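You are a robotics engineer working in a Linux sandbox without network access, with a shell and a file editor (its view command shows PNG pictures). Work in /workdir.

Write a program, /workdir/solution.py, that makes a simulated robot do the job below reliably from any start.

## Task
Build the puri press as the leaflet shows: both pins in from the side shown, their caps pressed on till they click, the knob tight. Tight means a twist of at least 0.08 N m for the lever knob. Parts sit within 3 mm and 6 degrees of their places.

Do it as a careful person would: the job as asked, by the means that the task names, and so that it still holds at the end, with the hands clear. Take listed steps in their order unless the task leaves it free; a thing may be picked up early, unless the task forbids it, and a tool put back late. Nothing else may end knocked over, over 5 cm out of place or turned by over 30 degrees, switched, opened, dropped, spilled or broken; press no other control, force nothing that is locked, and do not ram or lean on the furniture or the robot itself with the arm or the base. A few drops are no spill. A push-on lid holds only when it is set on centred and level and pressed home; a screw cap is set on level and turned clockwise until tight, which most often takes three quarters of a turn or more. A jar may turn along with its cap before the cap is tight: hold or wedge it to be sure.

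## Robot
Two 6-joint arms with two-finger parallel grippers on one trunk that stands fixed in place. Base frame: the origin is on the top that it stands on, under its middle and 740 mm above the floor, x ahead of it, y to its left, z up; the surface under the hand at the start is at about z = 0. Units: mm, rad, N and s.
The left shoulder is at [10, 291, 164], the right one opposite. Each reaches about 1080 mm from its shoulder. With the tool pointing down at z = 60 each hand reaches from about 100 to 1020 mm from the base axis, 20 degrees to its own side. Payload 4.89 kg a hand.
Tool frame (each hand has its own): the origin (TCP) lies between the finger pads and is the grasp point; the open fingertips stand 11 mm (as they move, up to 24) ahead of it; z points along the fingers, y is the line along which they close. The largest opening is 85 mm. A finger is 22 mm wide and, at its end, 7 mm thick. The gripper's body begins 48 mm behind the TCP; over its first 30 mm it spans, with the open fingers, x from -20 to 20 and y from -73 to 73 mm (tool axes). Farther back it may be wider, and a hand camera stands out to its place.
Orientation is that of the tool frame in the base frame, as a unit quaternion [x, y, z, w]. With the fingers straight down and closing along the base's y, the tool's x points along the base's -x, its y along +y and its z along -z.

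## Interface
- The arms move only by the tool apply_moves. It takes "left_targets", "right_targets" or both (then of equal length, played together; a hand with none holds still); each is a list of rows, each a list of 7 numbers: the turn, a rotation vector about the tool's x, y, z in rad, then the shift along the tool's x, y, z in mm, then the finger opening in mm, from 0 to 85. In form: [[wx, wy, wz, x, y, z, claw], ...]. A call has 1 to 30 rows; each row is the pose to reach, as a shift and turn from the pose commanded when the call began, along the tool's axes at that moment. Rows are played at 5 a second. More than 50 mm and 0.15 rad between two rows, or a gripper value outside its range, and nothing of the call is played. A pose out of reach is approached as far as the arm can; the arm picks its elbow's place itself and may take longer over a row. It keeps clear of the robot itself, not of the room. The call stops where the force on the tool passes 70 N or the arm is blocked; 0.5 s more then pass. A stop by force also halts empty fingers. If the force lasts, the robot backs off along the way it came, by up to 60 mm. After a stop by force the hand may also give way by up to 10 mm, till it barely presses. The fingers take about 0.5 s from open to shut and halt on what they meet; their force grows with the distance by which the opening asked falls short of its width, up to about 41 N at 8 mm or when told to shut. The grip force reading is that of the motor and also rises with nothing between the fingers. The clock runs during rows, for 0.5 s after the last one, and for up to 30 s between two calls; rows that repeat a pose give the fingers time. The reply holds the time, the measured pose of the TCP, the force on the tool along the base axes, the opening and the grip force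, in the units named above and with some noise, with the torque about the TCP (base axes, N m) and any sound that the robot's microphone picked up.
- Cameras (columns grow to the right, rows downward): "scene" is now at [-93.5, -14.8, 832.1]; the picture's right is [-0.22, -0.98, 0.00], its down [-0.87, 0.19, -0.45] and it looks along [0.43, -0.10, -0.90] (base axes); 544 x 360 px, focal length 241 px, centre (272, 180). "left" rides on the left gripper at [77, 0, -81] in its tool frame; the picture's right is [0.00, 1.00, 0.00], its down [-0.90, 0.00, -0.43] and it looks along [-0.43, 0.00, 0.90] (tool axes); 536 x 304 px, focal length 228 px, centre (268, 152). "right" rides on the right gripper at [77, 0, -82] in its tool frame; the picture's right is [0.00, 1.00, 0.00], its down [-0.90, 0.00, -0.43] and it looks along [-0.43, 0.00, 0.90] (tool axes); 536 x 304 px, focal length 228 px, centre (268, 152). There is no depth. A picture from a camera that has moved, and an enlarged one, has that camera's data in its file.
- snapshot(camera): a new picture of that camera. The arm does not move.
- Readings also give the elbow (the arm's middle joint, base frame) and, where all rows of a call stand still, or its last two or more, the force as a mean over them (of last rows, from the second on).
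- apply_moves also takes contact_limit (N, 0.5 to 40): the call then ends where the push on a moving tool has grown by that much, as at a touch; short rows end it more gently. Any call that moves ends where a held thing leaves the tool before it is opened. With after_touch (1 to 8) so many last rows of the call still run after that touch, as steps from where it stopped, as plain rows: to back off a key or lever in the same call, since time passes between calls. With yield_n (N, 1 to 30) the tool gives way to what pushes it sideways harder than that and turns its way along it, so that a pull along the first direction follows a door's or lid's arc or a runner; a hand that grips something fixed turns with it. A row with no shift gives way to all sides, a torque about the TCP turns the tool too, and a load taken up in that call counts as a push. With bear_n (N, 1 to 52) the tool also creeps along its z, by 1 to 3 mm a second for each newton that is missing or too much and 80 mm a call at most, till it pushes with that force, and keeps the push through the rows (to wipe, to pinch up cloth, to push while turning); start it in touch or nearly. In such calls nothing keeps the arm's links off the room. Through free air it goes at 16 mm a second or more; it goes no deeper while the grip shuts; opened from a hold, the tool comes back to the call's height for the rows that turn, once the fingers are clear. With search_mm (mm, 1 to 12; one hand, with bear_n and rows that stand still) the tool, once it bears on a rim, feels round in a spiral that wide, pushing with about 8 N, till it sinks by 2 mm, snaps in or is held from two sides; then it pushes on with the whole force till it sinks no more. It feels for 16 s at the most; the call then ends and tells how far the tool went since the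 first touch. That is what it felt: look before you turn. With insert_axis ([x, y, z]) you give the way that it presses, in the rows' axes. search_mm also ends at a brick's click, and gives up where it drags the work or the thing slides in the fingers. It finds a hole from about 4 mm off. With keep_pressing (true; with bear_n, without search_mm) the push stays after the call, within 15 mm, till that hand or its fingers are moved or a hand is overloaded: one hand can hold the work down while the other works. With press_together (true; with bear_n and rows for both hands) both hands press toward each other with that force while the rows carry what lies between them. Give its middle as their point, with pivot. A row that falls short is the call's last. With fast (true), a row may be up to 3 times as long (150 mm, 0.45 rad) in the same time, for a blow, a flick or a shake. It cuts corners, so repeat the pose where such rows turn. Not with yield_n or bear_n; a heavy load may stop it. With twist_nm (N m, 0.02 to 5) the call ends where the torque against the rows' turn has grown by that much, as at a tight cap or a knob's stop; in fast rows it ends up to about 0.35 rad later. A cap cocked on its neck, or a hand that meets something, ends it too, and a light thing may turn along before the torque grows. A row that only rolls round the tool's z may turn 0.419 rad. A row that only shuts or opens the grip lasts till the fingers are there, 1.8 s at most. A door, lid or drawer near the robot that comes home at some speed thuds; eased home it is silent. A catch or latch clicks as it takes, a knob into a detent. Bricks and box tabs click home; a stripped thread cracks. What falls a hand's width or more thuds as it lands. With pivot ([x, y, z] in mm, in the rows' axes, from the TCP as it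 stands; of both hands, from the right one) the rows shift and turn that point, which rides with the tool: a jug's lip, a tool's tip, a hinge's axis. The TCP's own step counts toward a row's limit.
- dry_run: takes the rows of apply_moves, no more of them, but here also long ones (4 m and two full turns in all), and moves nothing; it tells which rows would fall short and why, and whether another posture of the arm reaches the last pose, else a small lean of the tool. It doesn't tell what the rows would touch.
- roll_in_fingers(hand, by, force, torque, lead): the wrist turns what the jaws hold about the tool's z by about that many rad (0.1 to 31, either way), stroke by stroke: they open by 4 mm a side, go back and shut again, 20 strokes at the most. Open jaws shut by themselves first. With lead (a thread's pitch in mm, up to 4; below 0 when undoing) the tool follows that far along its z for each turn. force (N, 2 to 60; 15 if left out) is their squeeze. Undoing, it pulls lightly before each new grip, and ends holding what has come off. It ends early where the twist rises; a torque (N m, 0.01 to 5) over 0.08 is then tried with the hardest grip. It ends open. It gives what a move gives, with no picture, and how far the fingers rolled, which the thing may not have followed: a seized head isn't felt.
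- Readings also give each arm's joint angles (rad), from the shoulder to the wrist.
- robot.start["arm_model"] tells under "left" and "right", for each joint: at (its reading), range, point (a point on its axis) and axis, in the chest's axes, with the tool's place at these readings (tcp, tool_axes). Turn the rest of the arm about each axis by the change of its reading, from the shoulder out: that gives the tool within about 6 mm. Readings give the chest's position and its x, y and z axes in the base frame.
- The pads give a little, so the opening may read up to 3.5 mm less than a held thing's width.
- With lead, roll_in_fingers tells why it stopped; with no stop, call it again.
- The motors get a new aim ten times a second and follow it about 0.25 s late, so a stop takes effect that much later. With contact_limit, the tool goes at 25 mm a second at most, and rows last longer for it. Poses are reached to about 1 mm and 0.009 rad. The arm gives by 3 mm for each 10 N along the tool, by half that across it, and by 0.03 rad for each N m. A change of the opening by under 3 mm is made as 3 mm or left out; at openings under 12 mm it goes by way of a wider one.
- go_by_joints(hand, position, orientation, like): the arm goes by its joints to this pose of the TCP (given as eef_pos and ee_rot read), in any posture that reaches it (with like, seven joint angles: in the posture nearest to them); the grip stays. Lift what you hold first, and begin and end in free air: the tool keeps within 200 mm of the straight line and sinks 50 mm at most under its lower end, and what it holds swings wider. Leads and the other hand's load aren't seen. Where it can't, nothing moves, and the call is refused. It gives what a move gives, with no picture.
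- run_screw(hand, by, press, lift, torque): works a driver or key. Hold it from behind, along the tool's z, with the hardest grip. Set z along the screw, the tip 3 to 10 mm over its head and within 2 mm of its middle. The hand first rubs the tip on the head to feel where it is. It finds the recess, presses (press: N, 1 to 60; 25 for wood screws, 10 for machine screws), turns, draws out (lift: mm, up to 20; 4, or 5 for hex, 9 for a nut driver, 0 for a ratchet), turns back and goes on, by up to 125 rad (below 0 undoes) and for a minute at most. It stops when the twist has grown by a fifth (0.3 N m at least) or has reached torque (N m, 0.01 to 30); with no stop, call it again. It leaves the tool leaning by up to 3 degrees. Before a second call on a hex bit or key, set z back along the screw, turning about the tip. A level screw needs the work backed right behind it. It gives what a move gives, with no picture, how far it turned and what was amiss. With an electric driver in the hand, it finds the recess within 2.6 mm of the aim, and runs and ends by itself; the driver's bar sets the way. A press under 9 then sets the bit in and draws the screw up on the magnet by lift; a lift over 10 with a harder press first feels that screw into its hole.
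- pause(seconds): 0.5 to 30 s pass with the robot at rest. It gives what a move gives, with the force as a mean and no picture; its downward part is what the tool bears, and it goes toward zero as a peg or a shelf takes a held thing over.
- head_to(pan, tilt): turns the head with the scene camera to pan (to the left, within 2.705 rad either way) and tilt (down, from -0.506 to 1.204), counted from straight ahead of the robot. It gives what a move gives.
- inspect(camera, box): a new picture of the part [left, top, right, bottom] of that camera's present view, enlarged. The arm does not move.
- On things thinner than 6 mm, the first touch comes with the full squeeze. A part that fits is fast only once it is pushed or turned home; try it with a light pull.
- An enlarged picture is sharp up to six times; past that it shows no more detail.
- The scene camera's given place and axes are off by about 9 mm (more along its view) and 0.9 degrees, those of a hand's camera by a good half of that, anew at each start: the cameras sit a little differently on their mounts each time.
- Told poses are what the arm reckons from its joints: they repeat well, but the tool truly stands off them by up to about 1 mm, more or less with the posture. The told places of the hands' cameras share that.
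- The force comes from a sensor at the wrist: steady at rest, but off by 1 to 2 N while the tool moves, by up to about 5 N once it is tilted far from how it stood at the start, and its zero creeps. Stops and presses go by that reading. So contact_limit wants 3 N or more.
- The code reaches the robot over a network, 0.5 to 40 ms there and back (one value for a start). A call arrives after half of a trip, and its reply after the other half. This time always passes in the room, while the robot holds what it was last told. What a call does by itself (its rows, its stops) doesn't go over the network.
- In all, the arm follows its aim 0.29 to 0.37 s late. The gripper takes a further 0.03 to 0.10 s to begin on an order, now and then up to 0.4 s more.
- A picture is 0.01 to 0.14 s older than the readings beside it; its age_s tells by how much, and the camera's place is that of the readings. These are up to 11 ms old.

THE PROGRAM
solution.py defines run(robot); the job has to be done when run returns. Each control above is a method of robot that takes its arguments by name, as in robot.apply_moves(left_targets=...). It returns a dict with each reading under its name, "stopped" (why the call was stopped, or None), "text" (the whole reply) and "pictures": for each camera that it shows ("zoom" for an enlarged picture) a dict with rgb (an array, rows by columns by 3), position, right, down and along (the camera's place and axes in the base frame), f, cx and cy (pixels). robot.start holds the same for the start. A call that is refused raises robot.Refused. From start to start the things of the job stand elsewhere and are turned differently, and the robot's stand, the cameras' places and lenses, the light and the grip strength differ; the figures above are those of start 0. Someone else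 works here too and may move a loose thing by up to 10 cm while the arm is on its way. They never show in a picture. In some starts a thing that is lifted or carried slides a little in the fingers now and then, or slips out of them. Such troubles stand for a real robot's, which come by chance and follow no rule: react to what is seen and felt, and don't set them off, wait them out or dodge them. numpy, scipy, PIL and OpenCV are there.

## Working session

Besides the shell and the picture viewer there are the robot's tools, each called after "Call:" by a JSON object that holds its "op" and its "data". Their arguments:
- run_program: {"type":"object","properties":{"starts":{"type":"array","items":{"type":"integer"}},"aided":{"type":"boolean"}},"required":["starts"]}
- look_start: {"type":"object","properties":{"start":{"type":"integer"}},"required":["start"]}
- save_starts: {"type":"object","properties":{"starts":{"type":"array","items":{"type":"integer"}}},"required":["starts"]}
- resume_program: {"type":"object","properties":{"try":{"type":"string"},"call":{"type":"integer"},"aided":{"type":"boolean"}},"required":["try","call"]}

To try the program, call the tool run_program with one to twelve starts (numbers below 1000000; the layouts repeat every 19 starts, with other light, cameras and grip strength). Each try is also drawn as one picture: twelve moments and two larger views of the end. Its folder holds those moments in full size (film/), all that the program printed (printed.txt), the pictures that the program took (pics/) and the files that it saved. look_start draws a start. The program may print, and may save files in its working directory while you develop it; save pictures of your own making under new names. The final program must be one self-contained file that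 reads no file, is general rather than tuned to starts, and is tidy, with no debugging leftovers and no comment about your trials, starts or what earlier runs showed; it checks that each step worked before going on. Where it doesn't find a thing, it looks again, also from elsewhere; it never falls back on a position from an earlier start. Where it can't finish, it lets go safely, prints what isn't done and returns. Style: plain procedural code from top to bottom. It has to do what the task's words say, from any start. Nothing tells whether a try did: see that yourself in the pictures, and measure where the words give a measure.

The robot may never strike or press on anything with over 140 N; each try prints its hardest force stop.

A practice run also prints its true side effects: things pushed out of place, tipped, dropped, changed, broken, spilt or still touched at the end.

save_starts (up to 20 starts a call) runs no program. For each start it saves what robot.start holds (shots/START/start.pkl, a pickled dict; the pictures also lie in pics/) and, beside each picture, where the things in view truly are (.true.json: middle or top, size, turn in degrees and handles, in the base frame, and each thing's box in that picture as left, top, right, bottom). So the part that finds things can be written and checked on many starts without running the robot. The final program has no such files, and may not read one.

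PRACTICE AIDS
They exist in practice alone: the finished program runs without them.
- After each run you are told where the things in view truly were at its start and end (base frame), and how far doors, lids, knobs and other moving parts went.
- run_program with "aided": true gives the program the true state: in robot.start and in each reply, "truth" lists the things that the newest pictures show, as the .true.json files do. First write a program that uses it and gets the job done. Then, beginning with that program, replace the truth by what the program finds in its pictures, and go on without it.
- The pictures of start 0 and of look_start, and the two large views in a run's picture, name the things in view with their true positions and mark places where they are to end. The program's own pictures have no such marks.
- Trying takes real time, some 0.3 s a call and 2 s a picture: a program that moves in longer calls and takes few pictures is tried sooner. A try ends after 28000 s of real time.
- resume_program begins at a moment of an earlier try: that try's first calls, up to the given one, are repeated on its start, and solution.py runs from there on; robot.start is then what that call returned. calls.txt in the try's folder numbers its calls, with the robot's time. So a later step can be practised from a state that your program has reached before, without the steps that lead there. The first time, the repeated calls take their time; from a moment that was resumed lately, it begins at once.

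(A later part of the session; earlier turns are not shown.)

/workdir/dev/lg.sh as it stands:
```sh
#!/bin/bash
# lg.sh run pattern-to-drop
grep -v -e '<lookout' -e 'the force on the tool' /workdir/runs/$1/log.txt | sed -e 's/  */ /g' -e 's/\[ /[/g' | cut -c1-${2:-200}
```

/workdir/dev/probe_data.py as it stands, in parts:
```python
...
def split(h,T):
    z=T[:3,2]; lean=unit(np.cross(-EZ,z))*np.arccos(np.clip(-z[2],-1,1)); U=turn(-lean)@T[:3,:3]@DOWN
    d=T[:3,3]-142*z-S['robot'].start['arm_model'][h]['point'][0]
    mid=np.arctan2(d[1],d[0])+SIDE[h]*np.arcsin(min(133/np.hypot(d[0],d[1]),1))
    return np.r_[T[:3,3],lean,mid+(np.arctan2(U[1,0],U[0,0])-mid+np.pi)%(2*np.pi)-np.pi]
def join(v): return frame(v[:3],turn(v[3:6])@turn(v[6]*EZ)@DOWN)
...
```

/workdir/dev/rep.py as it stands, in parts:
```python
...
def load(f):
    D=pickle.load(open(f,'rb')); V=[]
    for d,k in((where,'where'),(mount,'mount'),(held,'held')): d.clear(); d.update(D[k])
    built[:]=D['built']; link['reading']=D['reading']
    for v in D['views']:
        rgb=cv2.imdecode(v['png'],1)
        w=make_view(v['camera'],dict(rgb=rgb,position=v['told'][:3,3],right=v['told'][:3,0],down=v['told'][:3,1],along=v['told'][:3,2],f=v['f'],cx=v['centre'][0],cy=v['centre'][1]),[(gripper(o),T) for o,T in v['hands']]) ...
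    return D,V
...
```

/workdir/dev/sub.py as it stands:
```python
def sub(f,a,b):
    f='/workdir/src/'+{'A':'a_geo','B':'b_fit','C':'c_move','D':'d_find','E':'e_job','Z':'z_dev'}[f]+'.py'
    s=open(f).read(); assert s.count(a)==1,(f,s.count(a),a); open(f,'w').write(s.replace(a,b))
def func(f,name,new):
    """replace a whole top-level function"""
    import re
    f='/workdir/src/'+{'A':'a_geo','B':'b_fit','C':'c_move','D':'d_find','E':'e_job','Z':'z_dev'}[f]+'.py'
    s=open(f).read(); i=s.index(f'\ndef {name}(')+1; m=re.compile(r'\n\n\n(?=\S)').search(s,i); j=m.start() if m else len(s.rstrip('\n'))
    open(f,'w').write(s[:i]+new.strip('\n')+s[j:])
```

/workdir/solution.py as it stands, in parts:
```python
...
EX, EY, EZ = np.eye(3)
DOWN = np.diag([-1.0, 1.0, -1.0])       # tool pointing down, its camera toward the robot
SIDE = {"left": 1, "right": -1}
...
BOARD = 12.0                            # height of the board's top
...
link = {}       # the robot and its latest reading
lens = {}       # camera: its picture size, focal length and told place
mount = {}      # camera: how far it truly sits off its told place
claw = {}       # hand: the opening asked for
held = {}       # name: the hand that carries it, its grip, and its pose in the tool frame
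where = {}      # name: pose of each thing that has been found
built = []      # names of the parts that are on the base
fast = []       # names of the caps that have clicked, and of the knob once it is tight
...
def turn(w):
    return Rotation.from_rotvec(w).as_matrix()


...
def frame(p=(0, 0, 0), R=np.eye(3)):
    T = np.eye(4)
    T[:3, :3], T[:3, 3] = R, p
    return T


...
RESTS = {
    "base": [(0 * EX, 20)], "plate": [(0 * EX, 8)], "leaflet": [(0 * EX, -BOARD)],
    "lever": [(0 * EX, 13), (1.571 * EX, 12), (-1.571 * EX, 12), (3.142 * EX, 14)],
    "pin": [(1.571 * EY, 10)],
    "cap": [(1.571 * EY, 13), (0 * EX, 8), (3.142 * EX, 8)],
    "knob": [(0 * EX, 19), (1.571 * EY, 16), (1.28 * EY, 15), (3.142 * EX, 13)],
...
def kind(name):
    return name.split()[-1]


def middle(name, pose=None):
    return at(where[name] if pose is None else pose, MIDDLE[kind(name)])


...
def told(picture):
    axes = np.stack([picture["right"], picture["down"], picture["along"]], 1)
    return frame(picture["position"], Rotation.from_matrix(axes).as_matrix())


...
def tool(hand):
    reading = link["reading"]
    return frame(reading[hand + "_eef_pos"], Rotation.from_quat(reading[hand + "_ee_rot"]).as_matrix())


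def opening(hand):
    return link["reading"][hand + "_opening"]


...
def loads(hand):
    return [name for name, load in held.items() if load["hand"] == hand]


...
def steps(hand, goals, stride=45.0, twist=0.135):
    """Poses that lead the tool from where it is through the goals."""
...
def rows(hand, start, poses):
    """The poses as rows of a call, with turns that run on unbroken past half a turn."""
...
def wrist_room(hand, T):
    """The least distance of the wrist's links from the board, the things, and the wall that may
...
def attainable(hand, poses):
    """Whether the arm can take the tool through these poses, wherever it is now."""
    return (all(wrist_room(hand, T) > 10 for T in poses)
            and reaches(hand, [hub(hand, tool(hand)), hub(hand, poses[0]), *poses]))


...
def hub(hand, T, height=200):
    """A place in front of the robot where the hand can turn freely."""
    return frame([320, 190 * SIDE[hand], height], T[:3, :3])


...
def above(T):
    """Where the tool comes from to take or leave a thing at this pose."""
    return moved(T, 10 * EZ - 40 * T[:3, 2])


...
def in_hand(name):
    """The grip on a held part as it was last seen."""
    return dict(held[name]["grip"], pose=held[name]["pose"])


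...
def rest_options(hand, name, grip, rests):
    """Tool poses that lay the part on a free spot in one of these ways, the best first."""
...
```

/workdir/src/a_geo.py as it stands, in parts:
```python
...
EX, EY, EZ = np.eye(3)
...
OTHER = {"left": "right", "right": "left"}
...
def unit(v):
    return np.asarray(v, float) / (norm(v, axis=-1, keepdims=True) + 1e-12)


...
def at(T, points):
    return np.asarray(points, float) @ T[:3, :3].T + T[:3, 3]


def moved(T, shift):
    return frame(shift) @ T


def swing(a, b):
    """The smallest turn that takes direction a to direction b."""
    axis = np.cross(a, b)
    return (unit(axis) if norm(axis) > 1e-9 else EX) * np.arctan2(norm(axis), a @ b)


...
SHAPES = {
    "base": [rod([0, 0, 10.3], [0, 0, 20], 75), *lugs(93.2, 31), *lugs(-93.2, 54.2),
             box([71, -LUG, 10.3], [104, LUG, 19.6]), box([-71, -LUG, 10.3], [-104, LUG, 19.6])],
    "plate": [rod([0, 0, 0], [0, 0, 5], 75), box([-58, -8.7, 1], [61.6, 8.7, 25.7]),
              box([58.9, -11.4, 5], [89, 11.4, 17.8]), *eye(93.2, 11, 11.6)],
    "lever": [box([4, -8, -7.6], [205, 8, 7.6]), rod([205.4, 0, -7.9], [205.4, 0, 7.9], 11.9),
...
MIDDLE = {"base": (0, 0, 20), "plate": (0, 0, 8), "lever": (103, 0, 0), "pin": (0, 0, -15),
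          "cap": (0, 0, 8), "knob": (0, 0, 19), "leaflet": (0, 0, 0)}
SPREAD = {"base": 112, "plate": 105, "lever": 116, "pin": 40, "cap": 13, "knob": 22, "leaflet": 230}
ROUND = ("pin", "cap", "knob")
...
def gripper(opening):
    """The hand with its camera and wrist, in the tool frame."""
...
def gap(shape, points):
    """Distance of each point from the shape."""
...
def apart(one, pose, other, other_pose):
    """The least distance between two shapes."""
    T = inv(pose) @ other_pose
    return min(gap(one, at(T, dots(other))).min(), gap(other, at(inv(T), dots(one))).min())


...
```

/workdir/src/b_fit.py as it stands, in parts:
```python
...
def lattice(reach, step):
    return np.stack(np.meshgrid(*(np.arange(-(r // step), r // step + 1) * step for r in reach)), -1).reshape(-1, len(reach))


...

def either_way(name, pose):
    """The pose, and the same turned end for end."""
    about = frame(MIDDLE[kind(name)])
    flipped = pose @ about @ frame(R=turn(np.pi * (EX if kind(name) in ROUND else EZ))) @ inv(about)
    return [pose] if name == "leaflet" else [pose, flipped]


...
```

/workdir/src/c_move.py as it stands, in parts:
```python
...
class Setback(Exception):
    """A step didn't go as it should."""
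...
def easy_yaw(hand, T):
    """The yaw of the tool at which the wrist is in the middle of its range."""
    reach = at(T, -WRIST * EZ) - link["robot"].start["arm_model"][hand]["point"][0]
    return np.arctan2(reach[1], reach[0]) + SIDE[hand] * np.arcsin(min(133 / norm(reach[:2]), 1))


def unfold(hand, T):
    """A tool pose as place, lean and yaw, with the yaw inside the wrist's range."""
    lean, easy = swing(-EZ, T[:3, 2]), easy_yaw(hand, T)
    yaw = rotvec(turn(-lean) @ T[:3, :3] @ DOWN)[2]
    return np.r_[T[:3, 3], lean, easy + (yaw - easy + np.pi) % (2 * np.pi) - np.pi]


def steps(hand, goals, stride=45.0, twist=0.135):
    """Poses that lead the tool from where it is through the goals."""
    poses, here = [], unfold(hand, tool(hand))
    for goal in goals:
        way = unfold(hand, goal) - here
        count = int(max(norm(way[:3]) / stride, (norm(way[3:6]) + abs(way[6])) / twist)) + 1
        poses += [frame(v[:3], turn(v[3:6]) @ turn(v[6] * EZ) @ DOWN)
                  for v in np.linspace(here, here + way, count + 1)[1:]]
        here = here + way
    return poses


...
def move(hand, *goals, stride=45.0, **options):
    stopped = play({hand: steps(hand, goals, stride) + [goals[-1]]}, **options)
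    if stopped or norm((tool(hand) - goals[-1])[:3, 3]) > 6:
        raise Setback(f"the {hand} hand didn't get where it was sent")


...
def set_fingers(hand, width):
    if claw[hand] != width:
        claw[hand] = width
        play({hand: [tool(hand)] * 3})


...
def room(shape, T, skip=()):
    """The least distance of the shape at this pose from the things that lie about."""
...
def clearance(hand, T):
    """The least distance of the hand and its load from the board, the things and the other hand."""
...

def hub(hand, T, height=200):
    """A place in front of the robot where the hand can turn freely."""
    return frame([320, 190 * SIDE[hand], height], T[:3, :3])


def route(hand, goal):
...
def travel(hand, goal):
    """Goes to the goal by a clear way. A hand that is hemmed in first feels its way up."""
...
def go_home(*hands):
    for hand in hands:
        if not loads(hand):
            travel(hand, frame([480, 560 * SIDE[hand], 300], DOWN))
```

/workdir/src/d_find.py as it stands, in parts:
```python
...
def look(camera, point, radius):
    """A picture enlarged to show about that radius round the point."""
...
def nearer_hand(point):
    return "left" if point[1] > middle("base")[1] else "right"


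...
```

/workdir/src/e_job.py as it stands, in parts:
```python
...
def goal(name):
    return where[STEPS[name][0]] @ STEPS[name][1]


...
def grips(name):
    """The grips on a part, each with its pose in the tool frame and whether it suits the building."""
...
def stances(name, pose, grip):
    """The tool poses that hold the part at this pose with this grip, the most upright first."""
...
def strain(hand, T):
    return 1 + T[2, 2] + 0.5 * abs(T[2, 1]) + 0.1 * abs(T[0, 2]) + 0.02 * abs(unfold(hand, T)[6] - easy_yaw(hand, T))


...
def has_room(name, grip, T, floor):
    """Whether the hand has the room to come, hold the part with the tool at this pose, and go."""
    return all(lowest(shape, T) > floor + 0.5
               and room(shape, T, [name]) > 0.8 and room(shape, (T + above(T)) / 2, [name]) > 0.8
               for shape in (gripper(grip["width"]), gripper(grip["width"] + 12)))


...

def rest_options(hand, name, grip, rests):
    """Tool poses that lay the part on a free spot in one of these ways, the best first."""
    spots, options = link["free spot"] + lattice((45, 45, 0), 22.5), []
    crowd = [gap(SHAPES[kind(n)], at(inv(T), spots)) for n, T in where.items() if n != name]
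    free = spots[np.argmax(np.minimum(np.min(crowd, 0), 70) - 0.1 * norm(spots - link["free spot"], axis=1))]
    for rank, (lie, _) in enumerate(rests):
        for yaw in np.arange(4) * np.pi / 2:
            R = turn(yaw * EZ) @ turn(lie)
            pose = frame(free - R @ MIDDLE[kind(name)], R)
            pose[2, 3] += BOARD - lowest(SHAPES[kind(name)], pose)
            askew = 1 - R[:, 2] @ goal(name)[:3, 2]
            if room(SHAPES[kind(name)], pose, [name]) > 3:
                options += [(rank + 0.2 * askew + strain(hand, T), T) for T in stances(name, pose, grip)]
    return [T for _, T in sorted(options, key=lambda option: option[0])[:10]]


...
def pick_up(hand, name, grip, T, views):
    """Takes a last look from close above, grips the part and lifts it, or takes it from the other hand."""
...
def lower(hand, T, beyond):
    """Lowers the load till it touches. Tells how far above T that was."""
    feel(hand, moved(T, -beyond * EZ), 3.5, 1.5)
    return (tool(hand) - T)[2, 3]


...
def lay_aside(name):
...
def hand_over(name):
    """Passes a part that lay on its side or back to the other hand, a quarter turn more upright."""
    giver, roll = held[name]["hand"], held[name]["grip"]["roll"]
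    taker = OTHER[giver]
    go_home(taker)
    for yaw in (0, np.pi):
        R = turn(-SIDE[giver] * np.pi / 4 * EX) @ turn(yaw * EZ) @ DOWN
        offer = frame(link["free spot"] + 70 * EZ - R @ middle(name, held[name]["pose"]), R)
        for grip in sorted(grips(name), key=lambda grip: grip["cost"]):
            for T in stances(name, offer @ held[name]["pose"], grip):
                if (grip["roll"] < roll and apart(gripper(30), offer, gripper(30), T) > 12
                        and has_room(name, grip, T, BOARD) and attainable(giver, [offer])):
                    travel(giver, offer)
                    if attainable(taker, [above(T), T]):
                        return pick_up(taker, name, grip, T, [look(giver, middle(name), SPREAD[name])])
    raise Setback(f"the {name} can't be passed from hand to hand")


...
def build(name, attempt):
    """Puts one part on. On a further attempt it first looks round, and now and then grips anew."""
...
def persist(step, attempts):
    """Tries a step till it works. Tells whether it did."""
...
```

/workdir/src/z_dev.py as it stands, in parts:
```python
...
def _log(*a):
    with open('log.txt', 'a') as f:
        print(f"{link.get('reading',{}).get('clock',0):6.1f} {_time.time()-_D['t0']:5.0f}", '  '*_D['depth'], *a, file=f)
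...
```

```bash
cd /workdir && cat > dev/resume.py <<'EOF'
"""resume.py RUN DUMP bodyfile : dev solution that starts with the state of a dump and runs body()"""
import sys,pickle,base64,glob,subprocess,numpy as np
run,dump,body=sys.argv[1:4]
D=pickle.load(open(f'/workdir/runs/{run}/s{int(dump):03d}.pkl','rb'))
st=pickle.load(open(f"/workdir/shots/{run.split('start')[1]}/start.pkl",'rb'))
for p in st['pictures'].values(): p.pop('rgb')
st.pop('truth',None)
S=dict(where=D['where'],mount=D['mount'],held=D['held'],built=D['built'],start=st)
src=''.join(open(f).read() for f in sorted(glob.glob('/workdir/src/[a-e]_*.py')))+open('/workdir/src/z_dev.py').read()
src+=f'''
import base64
_S=_pickle.loads(base64.b64decode({base64.b64encode(pickle.dumps(S))!r}))
def run(robot):
    st=_S['start']; link.update(robot=robot, reading=st, heard="")
    for camera, picture in st["pictures"].items():
        place = inv(tool(camera)) @ told(picture) if camera in SIDE else told(picture)
        lens[camera] = dict(place=place, f=picture["f"], centre=np.array([picture["cx"], picture["cy"]]))
    robot.start["arm_model"]=st["arm_model"]
    where.update(_S['where']); mount.update(_S['mount']); held.update(_S['held']); built[:]=_S['built']; fast[:]=[n for n in built if kind(n)=='cap']
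    link['reading']=robot.pause(seconds=0.5)
    lens["scene"]["place"] = told(robot.snapshot(camera="scene")["pictures"]["scene"])
    for h in SIDE: claw[h]=0 if loads(h) else round(min(opening(h),85))
    link["free spot"]=middle("base")*[1,1,0]+[25,195,BOARD]
    try: body()
    except Exception:
        import traceback; _log(traceback.format_exc()); raise
    _log('end')
'''+open(body).read()
open('/workdir/solution.py','w').write(src)
EOF
cat > dev/b1.py <<'EOF'
def body():
    for hand,side in SIDE.items():
        if hand=='left': continue
        for x in (200,255,300,350):
            s=''
            for y in (100,150,195,240):
                for yaw in (0,1.57,3.14,-1.57):
                    T=frame([x,y,40],turn(yaw*EZ)@DOWN)
                    s+=str(int(wrist_room(hand,T)>10))+str(int(attainable(hand,[above(T),T])))+' '
                s+='| '
            _log(x,s)
    T=frame([255,195,40],DOWN); hand='right'
    r=link['robot'].dry_run(right_targets=rows(hand,tool(hand),steps(hand,[hub(hand,tool(hand)),above(T),T],70,.25)))
    _log(r['text'])
    _log(tool('left'),held.keys())
    try: _log(rest_options('right','lever',in_hand('lever'),RESTS['lever']))
    except Exception as e: _log(repr(e))
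EOF
python dev/resume.py 022_start965 23 dev/b1.py
```

```text
(no output)
```

Call:
{"op": "resume_program", "data": {"try": "022_start965", "call": 248, "aided": true}}

```text
start 965: the program crashed; ended at 366 s after 67 calls; force stops 0; side effects: wj puri lever is still touched; picture: runs/024_start965/film.png
truly, at the start (base frame, mm): press plate middle [269.0, 195.0, 25.0], turned -90.0 degrees; press lever middle [195.0, -150.0, 33.0], turned 112.0 degrees; hinge pin middle [137.0, 243.0, 26.0], turned -85.0 degrees; hinge pin middle [137.0, 139.0, 26.0], turned -85.0 degrees; lever knob middle [356.0, -245.0, 28.0], turned 7.0 degrees; pin cap middle [149.0, -233.0, 28.0], turned 0.0 degrees; pin cap middle [209.0, -233.0, 28.0], turned 0.0 degrees; puri press leaflet middle [515.0, -28.0, 133.0], turned -90.0 degrees
truly, at the end (base frame, mm): press plate middle [245.0, -1.0, 45.0], turned -91.0 degrees; press lever middle [196.0, -150.0, 83.0], turned 112.0 degrees; hinge pin middle [136.0, 243.0, 26.0], turned -1.0 degrees; lever knob middle [355.0, -245.0, 28.0], turned 7.0 degrees; pin cap middle [148.0, -233.0, 28.0], turned 0.0 degrees; press base middle [231.0, 0.0, 45.0], turned -90.0 degrees; small bamboo board middle [239.0, 0.0, 13.0], turned -90.0 degrees; green chutney pot middle [428.0, 549.0, 26.0], turned -90.0 degrees; red chutney pot middle [428.0, 471.0, 26.0], turned -90.0 degrees; puri press leaflet middle [515.0, -28.0, 133.0], turned -90.0 degrees; egg pakoda middle [344.0, 471.0, 25.0], turned -60.0 degrees; platter middle [350.0, 510.0, 6.0], turned -90.0 degrees
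Traceback (most recent call last):
  File "solution.py", line 1586, in run
    try: body()
         ~~~~^^
  File "solution.py", line 1602, in body
    r=link['robot'].dry_run(right_targets=rows(hand,tool(hand),steps(hand,[hub(hand,tool(hand)),above(T),T],70,.25)))
Refused: the rows must be a list of 1 to 30 entries
```

```bash
cd /workdir && cat runs/024_start965/log.txt | head -8 | cut -c1-200; sed -n '/^Start 0/,$p' /dev/null; python - <<'EOF'
import pickle,numpy as np
st=pickle.load(open('shots/965/start.pkl','rb'))
for h in ('left','right'):
    m=st['arm_model'][h]
    for k,v in m.items(): print(h,k,np.round(v,2).tolist())
print([k for k in st])
EOF
```

```text
 362.8   405  200 10 10 10 10 | 10 10 10 10 | 10 10 10 10 | 10 10 10 10 | 
 362.8   417  255 10 10 10 10 | 10 10 10 10 | 10 10 10 10 | 10 10 10 10 | 
 362.8   428  300 10 10 10 10 | 10 10 10 10 | 10 10 10 10 | 10 10 10 10 | 
 362.8   438  350 10 10 10 10 | 10 10 10 10 | 10 10 10 10 | 10 10 10 10 | 
 362.8   438  Traceback (most recent call last):
  File "solution.py", line 1586, in run
    try: body()
         ~~~~^^
left at [0.26, 0.09, 0.0, 1.49, 1.58, 1.57, 0.26]
left range [[-2.97, 2.97], [-1.66, 1.95], [0.0, 0.0], [0.03, 2.86], [-1.15, 4.76], [-2.97, 2.97], [-3.05, 3.05]]
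left point [[60.0, 420.0, 0.0], [25.1, 286.5, 0.0], [25.1, 286.5, 0.0], [95.2, 403.6, 423.3], [474.3, 304.4, 417.9], [442.2, 181.5, 417.9], [538.9, 156.1, 318.0]]
left axis [[0.0, 0.0, -1.0], [0.25, 0.97, 0.0], [0.0, 0.0, 0.0], [0.25, 0.97, 0.0], [-0.25, -0.97, 0.0], [0.97, -0.25, 0.0], [0.0, 0.0, 1.0]]Traceback (most recent call last):
  File "<stdin>", line 5, in <module>
    return _wrapfunc(a, 'round', decimals=decimals, out=out)
    return _wrapit(obj, method, *args, **kwds)
    result = getattr(arr, method)(*args, **kwds)
numpy._core._exceptions._UFuncOutputCastingError: Cannot cast ufunc 'multiply' output from dtype('float64') to dtype('bool') with casting rule 'same_kind'
```

```bash
cd /workdir && python - <<'EOF'
exec(open('dev/sub.py').read())
sub('C','''def steps(hand, goals, stride=45.0, twist=0.135):''','''def fold(place, lean, yaw):
    return frame(place, turn(lean) @ turn(yaw * EZ) @ DOWN)


def wrist_turn(hand, T):
    return unfold(hand, T)[6] - easy_yaw(hand, T)


def steps(hand, goals, stride=45.0, twist=0.135):''')
sub('C','''        poses += [frame(v[:3], turn(v[3:6]) @ turn(v[6] * EZ) @ DOWN)
                  for v in np.linspace(here, here + way, count + 1)[1:]]
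''','''        poses += [fold(v[:3], v[3:6], v[6]) for v in np.linspace(here, here + way, count + 1)[1:]]
''')
func('C','hub','''def hub(hand, T, height=200):
    """A pose in front of the robot where the hand can turn freely, with the wrist much as at T."""
    place, lean = [320, 190 * SIDE[hand], height], swing(-EZ, T[:3, 2])
    return fold(place, lean, easy_yaw(hand, fold(place, lean, 0)) + np.clip(wrist_turn(hand, T), -2.7, 2.7))
''')
sub('E','0.02 * abs(unfold(hand, T)[6] - easy_yaw(hand, T))','0.02 * abs(wrist_turn(hand, T))')
func('B','either_way','''def either_way(name, pose):
    """The pose, and those that look much like it: end for end, or for the lever upside down."""
    about = frame(MIDDLE[kind(name)])
    axes = {"leaflet": [], "lever": [EZ, EX]}.get(name, [EX if kind(name) in ROUND else EZ])
    return [pose] + [pose @ about @ frame(R=turn(np.pi * axis)) @ inv(about) for axis in axes]
''')
sub('E','''            askew = 1 - R[:, 2] @ goal(name)[:3, 2]
            if room(SHAPES[kind(name)], pose, [name]) > 3:
                options += [(rank + 0.2 * askew + strain(hand, T), T) for T in stances(name, pose, grip)]
''','''            as_now = norm(middle(name) - free) < 30 and R[:, 2] @ where[name][:3, 2] > 0.9 and name not in held
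            if room(SHAPES[kind(name)], pose, [name]) > 3:
                cost = rank + as_now - 0.2 * R[:, 2] @ handy
                options += [(cost + strain(hand, T), T) for T in stances(name, pose, grip)]
''')
sub('E','''    for rank, (lie, _) in enumerate(rests):
        for yaw''','''    handy = unit(free - middle("base")) if name == "knob" else goal(name)[:3, 2]
    for rank, (lie, _) in enumerate(rests):
        for yaw''')
EOF
cat > dev/b1.py <<'EOF'
def body():
    hand='right'
    for x in (200,255,300,350):
        s=''
        for y in (150,195,240):
            for yaw in (0,1.57,3.14,-1.57):
                T=frame([x,y,40],turn(yaw*EZ)@DOWN)
                s+=str(int(attainable(hand,[above(T),T])))+' '
            s+='| '
        _log(x,s)
    try:
        while held['lever']['grip']['roll']: hand_over('lever')
    except Setback as e: _log(e)
EOF
python dev/resume.py 022_start965 23 dev/b1.py
```

```text
(no output)
```

Call:
{"op": "resume_program", "data": {"try": "022_start965", "call": 248, "aided": true}}

```text
start 965: the program ran to its end; ended at 380 s after 60 calls; force stops 0; side effects: wj puri lever is still touched; picture: runs/025_start965/film.png
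truly, at the start (base frame, mm): press plate middle [269.0, 195.0, 25.0], turned -90.0 degrees; press lever middle [195.0, -150.0, 33.0], turned 112.0 degrees; hinge pin middle [137.0, 243.0, 26.0], turned -85.0 degrees; hinge pin middle [137.0, 139.0, 26.0], turned -85.0 degrees; lever knob middle [356.0, -245.0, 28.0], turned 7.0 degrees; pin cap middle [149.0, -233.0, 28.0], turned 0.0 degrees; pin cap middle [209.0, -233.0, 28.0], turned 0.0 degrees; puri press leaflet middle [515.0, -28.0, 133.0], turned -90.0 degrees
truly, at the end (base frame, mm): press plate middle [245.0, -1.0, 45.0], turned -91.0 degrees; press lever middle [257.0, 192.0, 85.0], turned -90.0 degrees; hinge pin middle [136.0, 243.0, 26.0], turned -1.0 degrees; hinge pin middle [324.0, 1.0, 42.0], turned -180.0 degrees; lever knob middle [355.0, -245.0, 28.0], turned 7.0 degrees; pin cap middle [148.0, -233.0, 28.0], turned 0.0 degrees; pin cap middle [324.0, -32.0, 42.0], turned 0.0 degrees; press base middle [231.0, 0.0, 45.0], turned -90.0 degrees; small bamboo board middle [239.0, 0.0, 13.0], turned -90.0 degrees; egg pakoda middle [268.0, 471.0, 25.0], turned 160.0 degrees; egg pakoda middle [344.0, 471.0, 25.0], turned -60.0 degrees; red chutney pot middle [428.0, 471.0, 26.0], turned -90.0 degrees; platter middle [350.0, 510.0, 6.0], turned -90.0 degrees; puri press leaflet middle [515.0, -28.0, 133.0], turned -90.0 degrees; egg pakoda middle [344.0, 549.0, 25.0], turned -130.0 degrees; egg pakoda middle [268.0, 549.0, 25.0], turned 90.0 degrees
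```

```bash
cd /workdir && dev/lg.sh $(ls runs | tail -1) 230 | head -40
```

```text
 362.8 8 200 1 1 1 0 | 0 0 0 0 | 0 0 0 0 | 
 362.8 12 255 1 1 1 1 | 1 1 1 1 | 0 0 0 0 | 
 362.8 16 300 1 1 1 1 | 1 1 1 1 | 1 1 1 1 | 
 362.8 19 350 1 1 1 1 | 1 1 1 1 | 1 1 1 1 | 
 362.8 19 hand_over lever
 380.4 48 <identify lever True [255.8 196.2 81.7] z[-0. -0.73 0.69] yaw-0.1 sh [0.64 0.83] d000
 380.4 48 !! pick_up the lever lies otherwise than it seemed
 380.4 48 !! hand_over the lever lies otherwise than it seemed
 380.4 48 the lever lies otherwise than it seemed
 380.4 48 end
```

```bash
cd /workdir && python - <<'EOF'
exec(open('dev/sub.py').read())
sub('E','''    spots, options = link["free spot"] + lattice((45, 45, 0), 22.5), []
    crowd = [gap(SHAPES[kind(n)], at(inv(T), spots)) for n, T in where.items() if n != name]
    free = spots[np.argmax(np.minimum(np.min(crowd, 0), 70) - 0.1 * norm(spots - link["free spot"], axis=1))]
''','''    free, options = free_spot(hand, name), []
''')
sub('E','''def rest_options(hand, name, grip, rests):''','''def free_spot(hand, name):
    """A bare spot where the plate lay; for the hand from the other side, one that is easy to reach."""
    spots = link["free spot"] + lattice((45, 45, 0), 22.5)
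    liked = link["free spot"] + np.array([25, 25 * SIDE[hand], 0]) * (nearer_hand(link["free spot"]) != hand)
    crowd = [gap(SHAPES[kind(n)], at(inv(T), spots)) for n, T in where.items() if n != name]
    return spots[np.argmax(np.minimum(np.min(crowd, 0), 70) - 0.1 * norm(spots - liked, axis=1))]


def rest_options(hand, name, grip, rests):''')
sub('E','''offer = frame(link["free spot"] + 70 * EZ''','''offer = frame(free_spot(giver, name) + 70 * EZ''')
EOF
cat > dev/b1.py <<'EOF'
def body():
    hand='right'
    held['lever']['pose']=held['lever']['pose']@frame(R=turn(np.pi*EX)); where['lever']=tool(hand)@held['lever']['pose']
    R=turn(0.3*EZ)@turn(-1.05*EX)@DOWN
    T=frame(np.array([290,170,29])-R@middle('lever',held['lever']['pose']),R)
    _log(attainable(hand,[above(T),T]),wrist_room(hand,T))
    if not attainable(hand,[above(T),T]):
        R=turn(-1.05*EX)@turn(np.pi*EZ)@DOWN
        T=frame(np.array([260,-150,45])-R@middle('lever',held['lever']['pose']),turn(0*EX)@R)
        R=turn(1.05*EX)@DOWN
        T=frame(np.array([270,-170,42])-R@middle('lever',held['lever']['pose']),R)
        _log(attainable(hand,[above(T),T]),wrist_room(hand,T))
    travel(hand,above(T)); move(hand,moved(T,10*EZ),stride=15); lower(hand,T,5)
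    del held['lever']; set_fingers(hand,60); move(hand,above(tool(hand)),stride=15)
    where.pop('lever')
    persist(lambda a: build('lever',a+1),4)
EOF
python dev/resume.py 022_start965 23 dev/b1.py
```

```text
(no output)
```

Call:
{"op": "resume_program", "data": {"try": "022_start965", "call": 248, "aided": true}}

```text
start 965: the program crashed; ended at 383 s after 53 calls; force stops 0; side effects: wj puri lever is still touched; picture: runs/026_start965/film.png
truly, at the start (base frame, mm): press plate middle [269.0, 195.0, 25.0], turned -90.0 degrees; press lever middle [195.0, -150.0, 33.0], turned 112.0 degrees; hinge pin middle [137.0, 243.0, 26.0], turned -85.0 degrees; hinge pin middle [137.0, 139.0, 26.0], turned -85.0 degrees; lever knob middle [356.0, -245.0, 28.0], turned 7.0 degrees; pin cap middle [149.0, -233.0, 28.0], turned 0.0 degrees; pin cap middle [209.0, -233.0, 28.0], turned 0.0 degrees; puri press leaflet middle [515.0, -28.0, 133.0], turned -90.0 degrees
truly, at the end (base frame, mm): press plate middle [245.0, -1.0, 45.0], turned -91.0 degrees; press lever middle [196.0, -149.0, 188.0], turned 112.0 degrees; hinge pin middle [136.0, 243.0, 26.0], turned -1.0 degrees; lever knob middle [355.0, -245.0, 28.0], turned 7.0 degrees; pin cap middle [148.0, -233.0, 28.0], turned 0.0 degrees; press base middle [231.0, 0.0, 45.0], turned -90.0 degrees; small bamboo board middle [239.0, 0.0, 13.0], turned -90.0 degrees; green chutney pot middle [428.0, 549.0, 26.0], turned -90.0 degrees; red chutney pot middle [428.0, 471.0, 26.0], turned -90.0 degrees; egg pakoda middle [344.0, 549.0, 25.0], turned -130.0 degrees; egg pakoda middle [344.0, 471.0, 25.0], turned -60.0 degrees; platter middle [350.0, 510.0, 6.0], turned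 -90.0 degrees; puri press leaflet middle [515.0, -28.0, 133.0], turned -90.0 degrees
Traceback (most recent call last):
  File "solution.py", line 1602, in run
    try: body()
         ~~~~^^
  File "solution.py", line 1618, in body
    travel(hand,above(T)); move(hand,moved(T,10*EZ),stride=15); lower(hand,T,5)
    ~~~~~~^^^^^^^^^^^^^^^
  File "solution.py", line 766, in travel
    raise Setback(f"the {hand} hand has no clear way")
<run_path>.Setback: the right hand has no clear way
```

```bash
cd /workdir && dev/lg.sh $(ls runs | tail -1) 230 | grep -v '^ [a-z]' | head -70
```

```text
 362.8 6 False 91.70116514776262
 362.8 7 False 104.70116514776265
 369.8 29 <feel right short 0.0 F[-0.1 -0.1 -1.7]
 376.3 48 <feel right short 0.0 F[-0.1 -0.4 -2.2]
 382.7 65 <feel right short 0.0 F[-0.2 -0.1 -2.1]
 382.7 65 Traceback (most recent call last):
 File "solution.py", line 1602, in run
 ~~~~^^
 File "solution.py", line 1618, in body
 ~~~~~~^^^^^^^^^^^^^^^
 File "solution.py", line 766, in travel
<run_path>.Setback: the right hand has no clear way
```

```bash
cd /workdir && cat > dev/b1.py <<'EOF'
def body():
    hand='right'
    held['lever']['pose']=held['lever']['pose']@frame(R=turn(np.pi*EX)); where['lever']=tool(hand)@held['lever']['pose']
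    def cands():
        for p in ([290,170,29],[300,-150,36]):
            for yaw in (1.2,-1.2,1.57,-1.57,0.6,-0.6,0):
                for t in (1.0,-1.0):
                    for fl in (0,np.pi):
                        R=turn(yaw*EZ)@turn(t*EX)@turn(fl*EZ)@DOWN
                        yield frame(np.array(p)-R@middle('lever',held['lever']['pose']),R)
    for T in cands():
        if clearance(hand,moved(T,10*EZ))>5 and attainable(hand,[above(T),T]): break
    _log(T)
    travel(hand,above(T)); move(hand,moved(T,10*EZ),stride=15); lower(hand,T,5)
    del held['lever']; set_fingers(hand,60); move(hand,above(tool(hand)),stride=15)
    where.pop('lever')
    persist(lambda a: build('lever',a+1),4)
EOF
python dev/resume.py 022_start965 23 dev/b1.py
```

```text
(no output)
```

Call:
{"op": "resume_program", "data": {"try": "022_start965", "call": 248, "aided": true}}

```text
start 965: the program crashed; ended at 380 s after 10 calls; force stops 0; side effects: none; picture: runs/027_start965/film.png
truly, at the start (base frame, mm): press plate middle [269.0, 195.0, 25.0], turned -90.0 degrees; press lever middle [195.0, -150.0, 33.0], turned 112.0 degrees; hinge pin middle [137.0, 243.0, 26.0], turned -85.0 degrees; hinge pin middle [137.0, 139.0, 26.0], turned -85.0 degrees; lever knob middle [356.0, -245.0, 28.0], turned 7.0 degrees; pin cap middle [149.0, -233.0, 28.0], turned 0.0 degrees; pin cap middle [209.0, -233.0, 28.0], turned 0.0 degrees; puri press leaflet middle [515.0, -28.0, 133.0], turned -90.0 degrees
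truly, at the end (base frame, mm): press plate middle [245.0, -1.0, 45.0], turned -91.0 degrees; press lever middle [285.0, 181.0, 26.0], turned -57.0 degrees; hinge pin middle [136.0, 243.0, 26.0], turned -1.0 degrees; hinge pin middle [325.0, 1.0, 42.0], turned -180.0 degrees; lever knob middle [355.0, -245.0, 28.0], turned 7.0 degrees; pin cap middle [148.0, -233.0, 28.0], turned 0.0 degrees; press base middle [232.0, 0.0, 45.0], turned -90.0 degrees; small bamboo board middle [239.0, 0.0, 13.0], turned -90.0 degrees; puri press leaflet middle [515.0, -28.0, 133.0], turned -90.0 degrees; green chutney pot middle [428.0, 549.0, 26.0], turned -90.0 degrees; red chutney pot middle [428.0, 471.0, 26.0], turned -90.0 degrees; egg pakoda middle [344.0, 549.0, 25.0], turned -130.0 degrees; egg pakoda middle [344.0, 471.0, 25.0], turned -60.0 degrees; platter middle [350.0, 510.0, 6.0], turned -90.0 degrees; egg pakoda middle [268.0, 549.0, 25.0], turned 90.0 degrees; egg pakoda middle [268.0, 471.0, 25.0], turned 160.0 degrees
Traceback (most recent call last):
  File "solution.py", line 1602, in run
    try: body()
         ~~~~^^
  File "solution.py", line 1620, in body
    del held['lever']; set_fingers(hand,60); move(hand,above(tool(hand)),stride=15)
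                                             ~~~~^^^^^^^^^^^^^^^^^^^^^^^^^^^^^^^^^^
  File "solution.py", line 658, in move
    raise Setback(f"the {hand} hand didn't get where it was sent")
<run_path>.Setback: the right hand didn't get where it was sent
```

```bash
cd /workdir && dev/lg.sh $(ls runs | tail -1) 230 | grep -v '^ [a-z]' | head -70
```

```text
 362.9 6 [[-0.83 -0.31 -0.48 279.7 ]
 [-0.56 0.45 0.69 143.92]
 [0. 0.84 -0.54 39.09]
 [0. 0. 0. 1. ]]
 376.4 24 <feel right short 3.6 F[-1.4 -1.1 0.7]
 376.4 24 <lower right height -1.4 F[-1.4 -1.1 0.7]
 380.4 31 Traceback (most recent call last):
 File "solution.py", line 1602, in run
 ~~~~^^
 File "solution.py", line 1620, in body
 ~~~~^^^^^^^^^^^^^^^^^^^^^^^^^^^^^^^^^^
 File "solution.py", line 658, in move
<run_path>.Setback: the right hand didn't get where it was sent
```

```bash
cd /workdir && tail -12 runs/027_start965/calls.txt; cut -c1-260 runs/027_start965/log.txt | head -12
```

```text
247 359.9 s apply_moves
248 361.8 s apply_moves
249 362.9 s pause
250 362.9 s snapshot
251 363.1 s dry_run
252 364.2 s dry_run
253 369.4 s apply_moves
254 372.3 s apply_moves
255 373.8 s apply_moves
256 376.4 s apply_moves
257 378.7 s apply_moves
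258 380.4 s apply_moves
 362.9     6  [[ -0.83  -0.31  -0.48 279.7 ]
 [ -0.56   0.45   0.69 143.92]
 [  0.     0.84  -0.54  39.09]
 [  0.     0.     0.     1.  ]]
 376.4    24  <take_note stopped in row 10 (right hand): the force on the tool changed by as much as was asked; the commanded pose now  [] FL[-0.7 -0.2 -0.2] FR[-1.4 -1.1  0.7]
 376.4    24  <feel right short 3.6 F[-1.4 -1.1  0.7]
 376.4    24  <lower right height -1.4 F[-1.4 -1.1  0.7]
 380.4    31  Traceback (most recent call last):
  File "solution.py", line 1602, in run
    try: body()
         ~~~~^^
  File "solution.py", line 1620, in body
```

View /workdir/runs/027_start965/film.png

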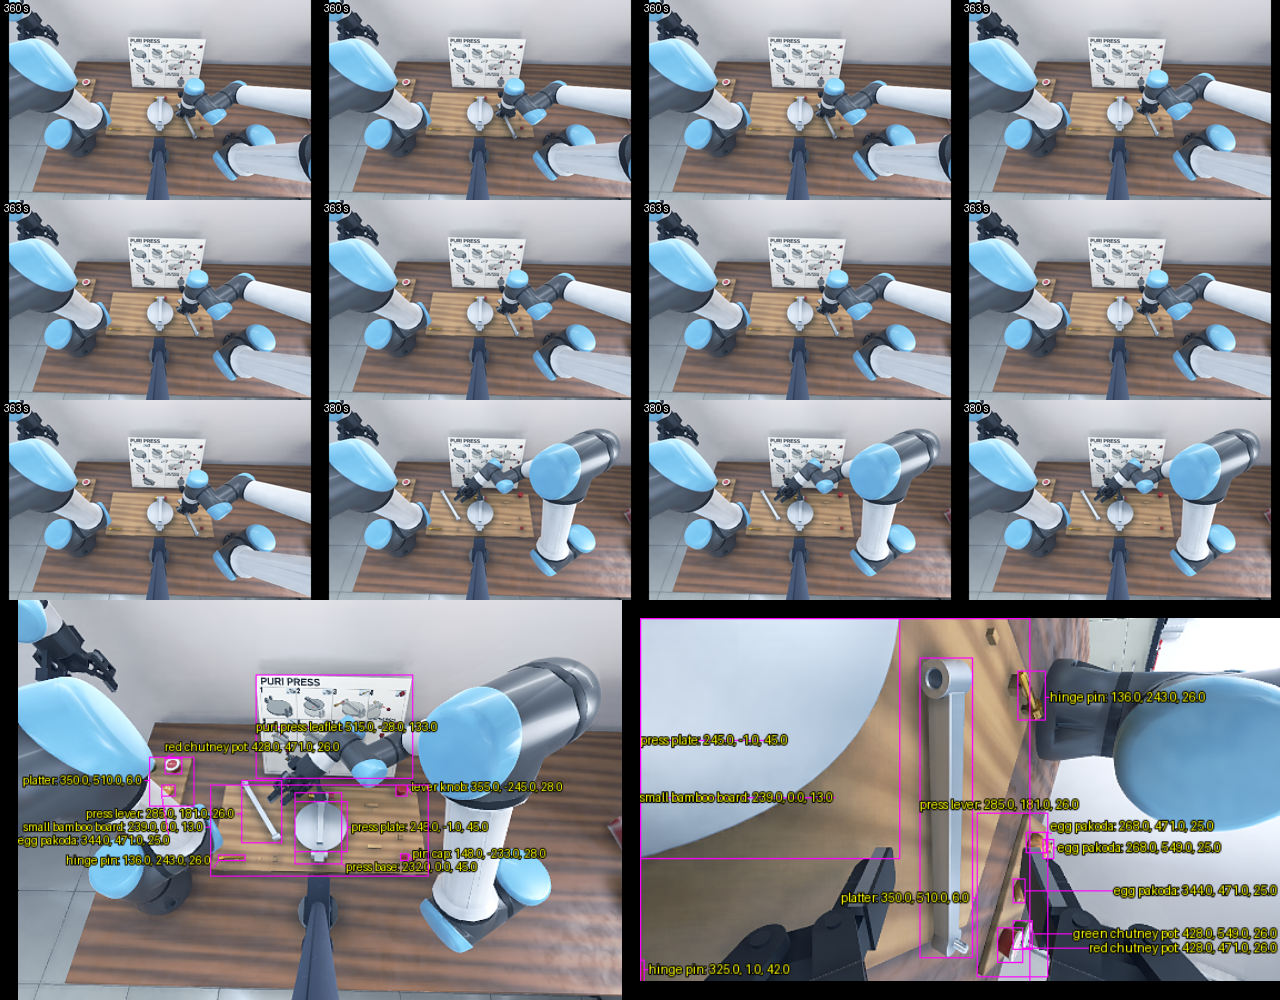

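```bash
cd /workdir && cat > dev/b1.py <<'EOF'
def body():
    held.clear(); where.pop('lever'); claw['right']=60
    persist(lambda a: build('lever',a+1),4)
EOF
python dev/resume.py 022_start965 23 dev/b1.py
```

```text
(no output)
```

Call:
{"op": "resume_program", "data": {"try": "027_start965", "call": 258, "aided": true}}

```text
start 965: the program ran to its end; ended at 469 s after 55 calls; force stops 0; side effects: none; picture: runs/028_start965/film.png
truly, at the start (base frame, mm): press plate middle [269.0, 195.0, 25.0], turned -90.0 degrees; press lever middle [195.0, -150.0, 33.0], turned 112.0 degrees; hinge pin middle [137.0, 243.0, 26.0], turned -85.0 degrees; hinge pin middle [137.0, 139.0, 26.0], turned -85.0 degrees; lever knob middle [356.0, -245.0, 28.0], turned 7.0 degrees; pin cap middle [149.0, -233.0, 28.0], turned 0.0 degrees; pin cap middle [209.0, -233.0, 28.0], turned 0.0 degrees; puri press leaflet middle [515.0, -28.0, 133.0], turned -90.0 degrees
truly, at the end (base frame, mm): press plate middle [245.0, -1.0, 45.0], turned -91.0 degrees; press lever middle [242.0, -1.0, 71.0], turned -91.0 degrees; hinge pin middle [136.0, 243.0, 26.0], turned -1.0 degrees; pin cap middle [148.0, -233.0, 28.0], turned 0.0 degrees; pin cap middle [324.0, -32.0, 42.0], turned 0.0 degrees; press base middle [232.0, 0.0, 45.0], turned -90.0 degrees; small bamboo board middle [239.0, 0.0, 13.0], turned -90.0 degrees; puri press leaflet middle [515.0, -28.0, 133.0], turned -90.0 degrees
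```

```bash
cd /workdir && dev/lg.sh $(ls runs | tail -1) 230 | grep -v '^ [a-z]' | head -70
```

```text
 381.4 41 build LEVER 1
 381.4 41 overview (0.5,)
 400.9 90 <take_stock d000
 433.8 124 <identify lever True [283.3 180.8 20.4] z[0. 0.01 1. ] yaw33.1 sh [0.74 0.71] d001
 433.8 126 <plan_pick left [264. 168. 39.] z[-0. -0.01 -1. ] x[-0.84 -0.55 0.01] rest None dry 13
 439.9 133 <identify lever True [283.4 180.9 20.6] z[0. 0.01 1. ] yaw33.1 sh [0.73 0.66 0.67] d002
 445.0 138 <feel left short 0.0 F[0.1 -0.3 0. ]
 447.1 141 <settle left [-0.89 -0.26 0.14] 0.007
 450.5 148 <pick_up opening 16.0 grip 39.5
 450.5 148 line_up lever
 457.2 162 <measure lever rel [-1.92 2.11 50.45] rot [0.01 -0. -0.01] base [231.63 0.47 11.54] -0.52 sh [0.53 0.74 0.78 0.79] off 0.34 mid 1.2 inhand [-0.83 1.07 0.09] -0.000 d003
 459.7 168 <measure lever rel [0.93 -0.55 26.39] rot [0.01 0.01 0.01] base [231.5 -0.04 11.59] -0.81 sh [0.5 0.74 0.65 0.86] off 0.38 mid -0.0 inhand [-0.84 1.1 0.39] -0.001 d004
 461.2 170 <settle left [-0.02 0.18 -0.15] 0.006
 465.9 177 <feel left short 3.1 F[0. -0.4 -1.5]
 465.9 177 <lower left height 0.1 F[0. -0.4 -1.5]
 468.8 180 check lever
 468.8 183 <measure lever rel [0.23 -0.02 -0.06] rot [0.01 0.01 -0. ] base [231.44 0.48 11.21] -0.63 sh [0.65 0.75 0.65 0.83] off 0.37 mid -0.5 d005
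 468.8 183 end
```

```bash
cd /workdir && cat > dev/b1.py <<'EOF'
def body():
    hand='right'
    held['lever']['pose']=held['lever']['pose']@frame(R=turn(np.pi*EX)); where['lever']=tool(hand)@held['lever']['pose']
    held['lever']['grip']['roll']=2
    hand_over('lever'); lay_aside('lever')
    persist(lambda a: build('lever',a+1),4)
EOF
python dev/resume.py 022_start965 23 dev/b1.py
```

```text
(no output)
```

Call:
{"op": "resume_program", "data": {"try": "022_start965", "call": 248, "aided": true}}

```text
start 965: the program ran to its end; ended at 578 s after 222 calls; force stops 0; side effects: wj puri lever is still touched; picture: runs/029_start965/film.png
truly, at the start (base frame, mm): press plate middle [269.0, 195.0, 25.0], turned -90.0 degrees; press lever middle [195.0, -150.0, 33.0], turned 112.0 degrees; hinge pin middle [137.0, 243.0, 26.0], turned -85.0 degrees; hinge pin middle [137.0, 139.0, 26.0], turned -85.0 degrees; lever knob middle [356.0, -245.0, 28.0], turned 7.0 degrees; pin cap middle [149.0, -233.0, 28.0], turned 0.0 degrees; pin cap middle [209.0, -233.0, 28.0], turned 0.0 degrees; puri press leaflet middle [515.0, -28.0, 133.0], turned -90.0 degrees
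truly, at the end (base frame, mm): press plate middle [245.0, -1.0, 45.0], turned -91.0 degrees; press lever middle [257.0, 190.0, 74.0], turned 93.0 degrees; hinge pin middle [136.0, 243.0, 26.0], turned -1.0 degrees; hinge pin middle [324.0, 1.0, 42.0], turned 180.0 degrees; lever knob middle [355.0, -245.0, 28.0], turned 7.0 degrees; pin cap middle [148.0, -233.0, 28.0], turned 0.0 degrees; pin cap middle [324.0, -32.0, 42.0], turned 0.0 degrees; press base middle [232.0, 0.0, 45.0], turned -90.0 degrees; small bamboo board middle [239.0, 0.0, 13.0], turned -90.0 degrees; egg pakoda middle [344.0, 471.0, 25.0], turned -60.0 degrees; red chutney pot middle [428.0, 471.0, 26.0], turned -90.0 degrees; platter middle [350.0, 510.0, 6.0], turned -90.0 degrees; puri press leaflet middle [515.0, -28.0, 133.0], turned -90.0 degrees; egg pakoda middle [268.0, 549.0, 25.0], turned 90.0 degrees; egg pakoda middle [344.0, 549.0, 25.0], turned -130.0 degrees; green chutney pot middle [428.0, 549.0, 26.0], turned -90.0 degrees
Setback: the lever can't be passed from hand to hand.
Setback: the lever can't be passed from hand to hand.
Setback: the lever can't be passed from hand to hand.
Setback: the lever can't be passed from hand to hand.
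```

```bash
cd /workdir && dev/lg.sh $(ls runs | tail -1) 230 | grep -v '^ [a-z]' | head -90
```

```text
 362.9 4 hand_over lever
 378.4 34 <identify lever True [278.3 173.4 81.3] z[0. -0.72 0.7 ] yaw0.1 sh [0.72 0.71] d000
 383.1 41 <feel left short 0.0 F[-2. 0.6 0.5]
 384.2 43 <settle left [-0.12 -0.11 0.22] 0.009
 389.0 51 <pick_up opening 16.0 grip 39.8
 393.5 59 put_down lever
 403.7 75 <feel left short 15.8 F[0. 0.2 -1. ]
 403.7 75 <lower left height 0.8 F[0. 0.2 -1. ]
 406.9 80 build LEVER 1
 406.9 80 overview (0.5,)
 427.4 104 <take_stock d001
 436.8 116 <identify lever True [255.6 196.6 22.5] z[-1. -0. 0.] yaw-90.0 sh [0.74 0.76] d002
 436.8 117 <plan_pick left [256. 220. 41.] z[-0. -0. -1.] x[-0. 1. -0.] rest None dry 19
 441.9 123 <identify lever True [255.5 196.6 22.7] z[-1. 0. 0.] yaw-90.0 sh [0.75 0.75 0.73] d003
 447.1 128 <feel left short 0.0 F[0.3 0.2 0.2]
 449.2 130 <settle left [-0.29 0.69 -0.91] 0.003
 452.6 137 <pick_up opening 16.0 grip 40.2
 452.6 137 hand_over lever
 452.6 143 !! hand_over the lever can't be passed from hand to hand
 452.6 143 !! build the lever can't be passed from hand to hand
 452.6 143 build LEVER 2
 452.6 143 overview (1.0,)
 460.0 156 <take_stock d004
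 460.0 157 put_down lever
 468.2 168 <feel left short 14.2 F[-0.4 0.2 -1.5]
 468.2 168 <lower left height -0.8 F[-0.4 0.2 -1.5]
 481.6 184 <identify lever True [256.9 196.5 23.3] z[0. -1. -0.02] yaw0.1 sh [0.71 0.75] d005
 481.6 185 <plan_pick left [234. 196. 42.] z[0. 0.02 -1. ] x[-1. -0. -0.] rest None dry 46
 486.8 191 <identify lever True [256.7 196.4 23.3] z[0. -1. -0.01] yaw0.1 sh [0.69 0.73 0.78] d006
 491.9 196 <feel left short 0.0 F[0.2 0.2 0.4]
 491.9 196 <settle left [0.3 -0.14 -0.02] 0.007
 495.3 203 <pick_up opening 16.0 grip 40.0
 495.3 203 hand_over lever
 495.3 209 !! hand_over the lever can't be passed from hand to hand
 495.3 209 !! build the lever can't be passed from hand to hand
 495.3 209 build LEVER 3
 495.3 209 overview (0.0,)
 503.2 221 <take_stock d007
 503.2 222 put_down lever
 507.8 228 <feel left short 14.7 F[-0.6 -0.2 -1.6]
 507.8 228 <lower left height -0.3 F[-0.6 -0.2 -1.6]
 521.2 244 <identify lever True [256.3 195.9 23. ] z[-0.01 -1. -0.02] yaw-0.5 sh [0.73 0.68] d008
 521.2 245 <plan_pick left [233. 196. 42.] z[0. 0.02 -1. ] x[-1. 0.01 -0. ] rest None dry 72
 526.3 251 <identify lever True [256.1 195.9 23.2] z[-0.01 -1. -0.03] yaw-0.5 sh [0.74 0.66 0.8 ] d009
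 531.4 255 <feel left short 0.0 F[-0.1 0.4 -0.3]
 531.4 255 <settle left [-0.1 0.37 -0.28] 0.009
 534.8 261 <pick_up opening 16.0 grip 39.8
 534.8 261 hand_over lever
 534.8 267 !! hand_over the lever can't be passed from hand to hand
 534.8 267 !! build the lever can't be passed from hand to hand
 534.8 267 build LEVER 4
 534.8 267 overview (0.5,)
 542.6 280 <take_stock d010
 542.6 281 put_down lever
 547.3 287 <feel left short 14.7 F[-0.4 -0.1 -1.7]
 547.3 287 <lower left height -0.3 F[-0.4 -0.1 -1.7]
 560.7 303 <identify lever True [256.3 196.1 23.1] z[-0.01 -1. -0.02] yaw-0.4 sh [0.74 0.7 ] d011
 560.7 304 <plan_pick left [233. 196. 42.] z[0. 0.02 -1. ] x[-1. 0.01 -0. ] rest None dry 98
 565.9 311 <identify lever True [256.3 196. 23.2] z[-0.01 -1. -0.02] yaw-0.4 sh [0.74 0.69 0.78] d012
 571.1 315 <feel left short 0.0 F[-0.4 0.6 0.8]
 573.3 316 <settle left [0.34 0.15 0.46] 0.004
 576.8 323 <pick_up opening 16.0 grip 39.7
 576.8 323 hand_over lever
 576.8 329 !! hand_over the lever can't be passed from hand to hand
 576.8 329 !! build the lever can't be passed from hand to hand
 576.8 329 end
```

```bash
cd /workdir && python - <<'EOF'
exec(open('dev/sub.py').read())
func('E','hand_over','''def hand_over(name):
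    """Passes a part that lay on its side or back to the other hand, a quarter turn more upright."""
    giver, roll = held[name]["hand"], held[name]["grip"]["roll"]
    taker, place = OTHER[giver], np.array([max(middle("base")[0], 290), 0, 130])
    go_home(taker)
    for yaw in (0, np.pi):
        R = turn(-SIDE[giver] * np.pi / 4 * EX) @ turn(yaw * EZ) @ DOWN
        offer = frame(place - R @ middle(name, held[name]["pose"]), R)
        for grip in sorted(grips(name), key=lambda grip: grip["cost"]):
            for T in stances(name, offer @ held[name]["pose"], grip):
                if (grip["roll"] < roll and apart(gripper(30), offer, gripper(30), T) > 12
                        and has_room(name, grip, T, BOARD) and attainable(giver, [offer])):
                    travel(giver, offer)
                    if attainable(taker, [above(T), T]):
                        return pick_up(taker, name, grip, T, [look(giver, middle(name), SPREAD[name])])
    raise Setback(f"the {name} can't be passed from hand to hand")
''')
EOF
awk '$2>=406 && $2<=408' runs/029_start965/calls.txt | head -3
cat > dev/b1.py <<'EOF'
def body():
    held.clear(); where.pop('lever')
    persist(lambda a: build('lever',a+1),3)
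EOF
python dev/resume.py 022_start965 23 dev/b1.py
```

```text
276 406.9 s apply_moves
277 407.0 s dry_run
```

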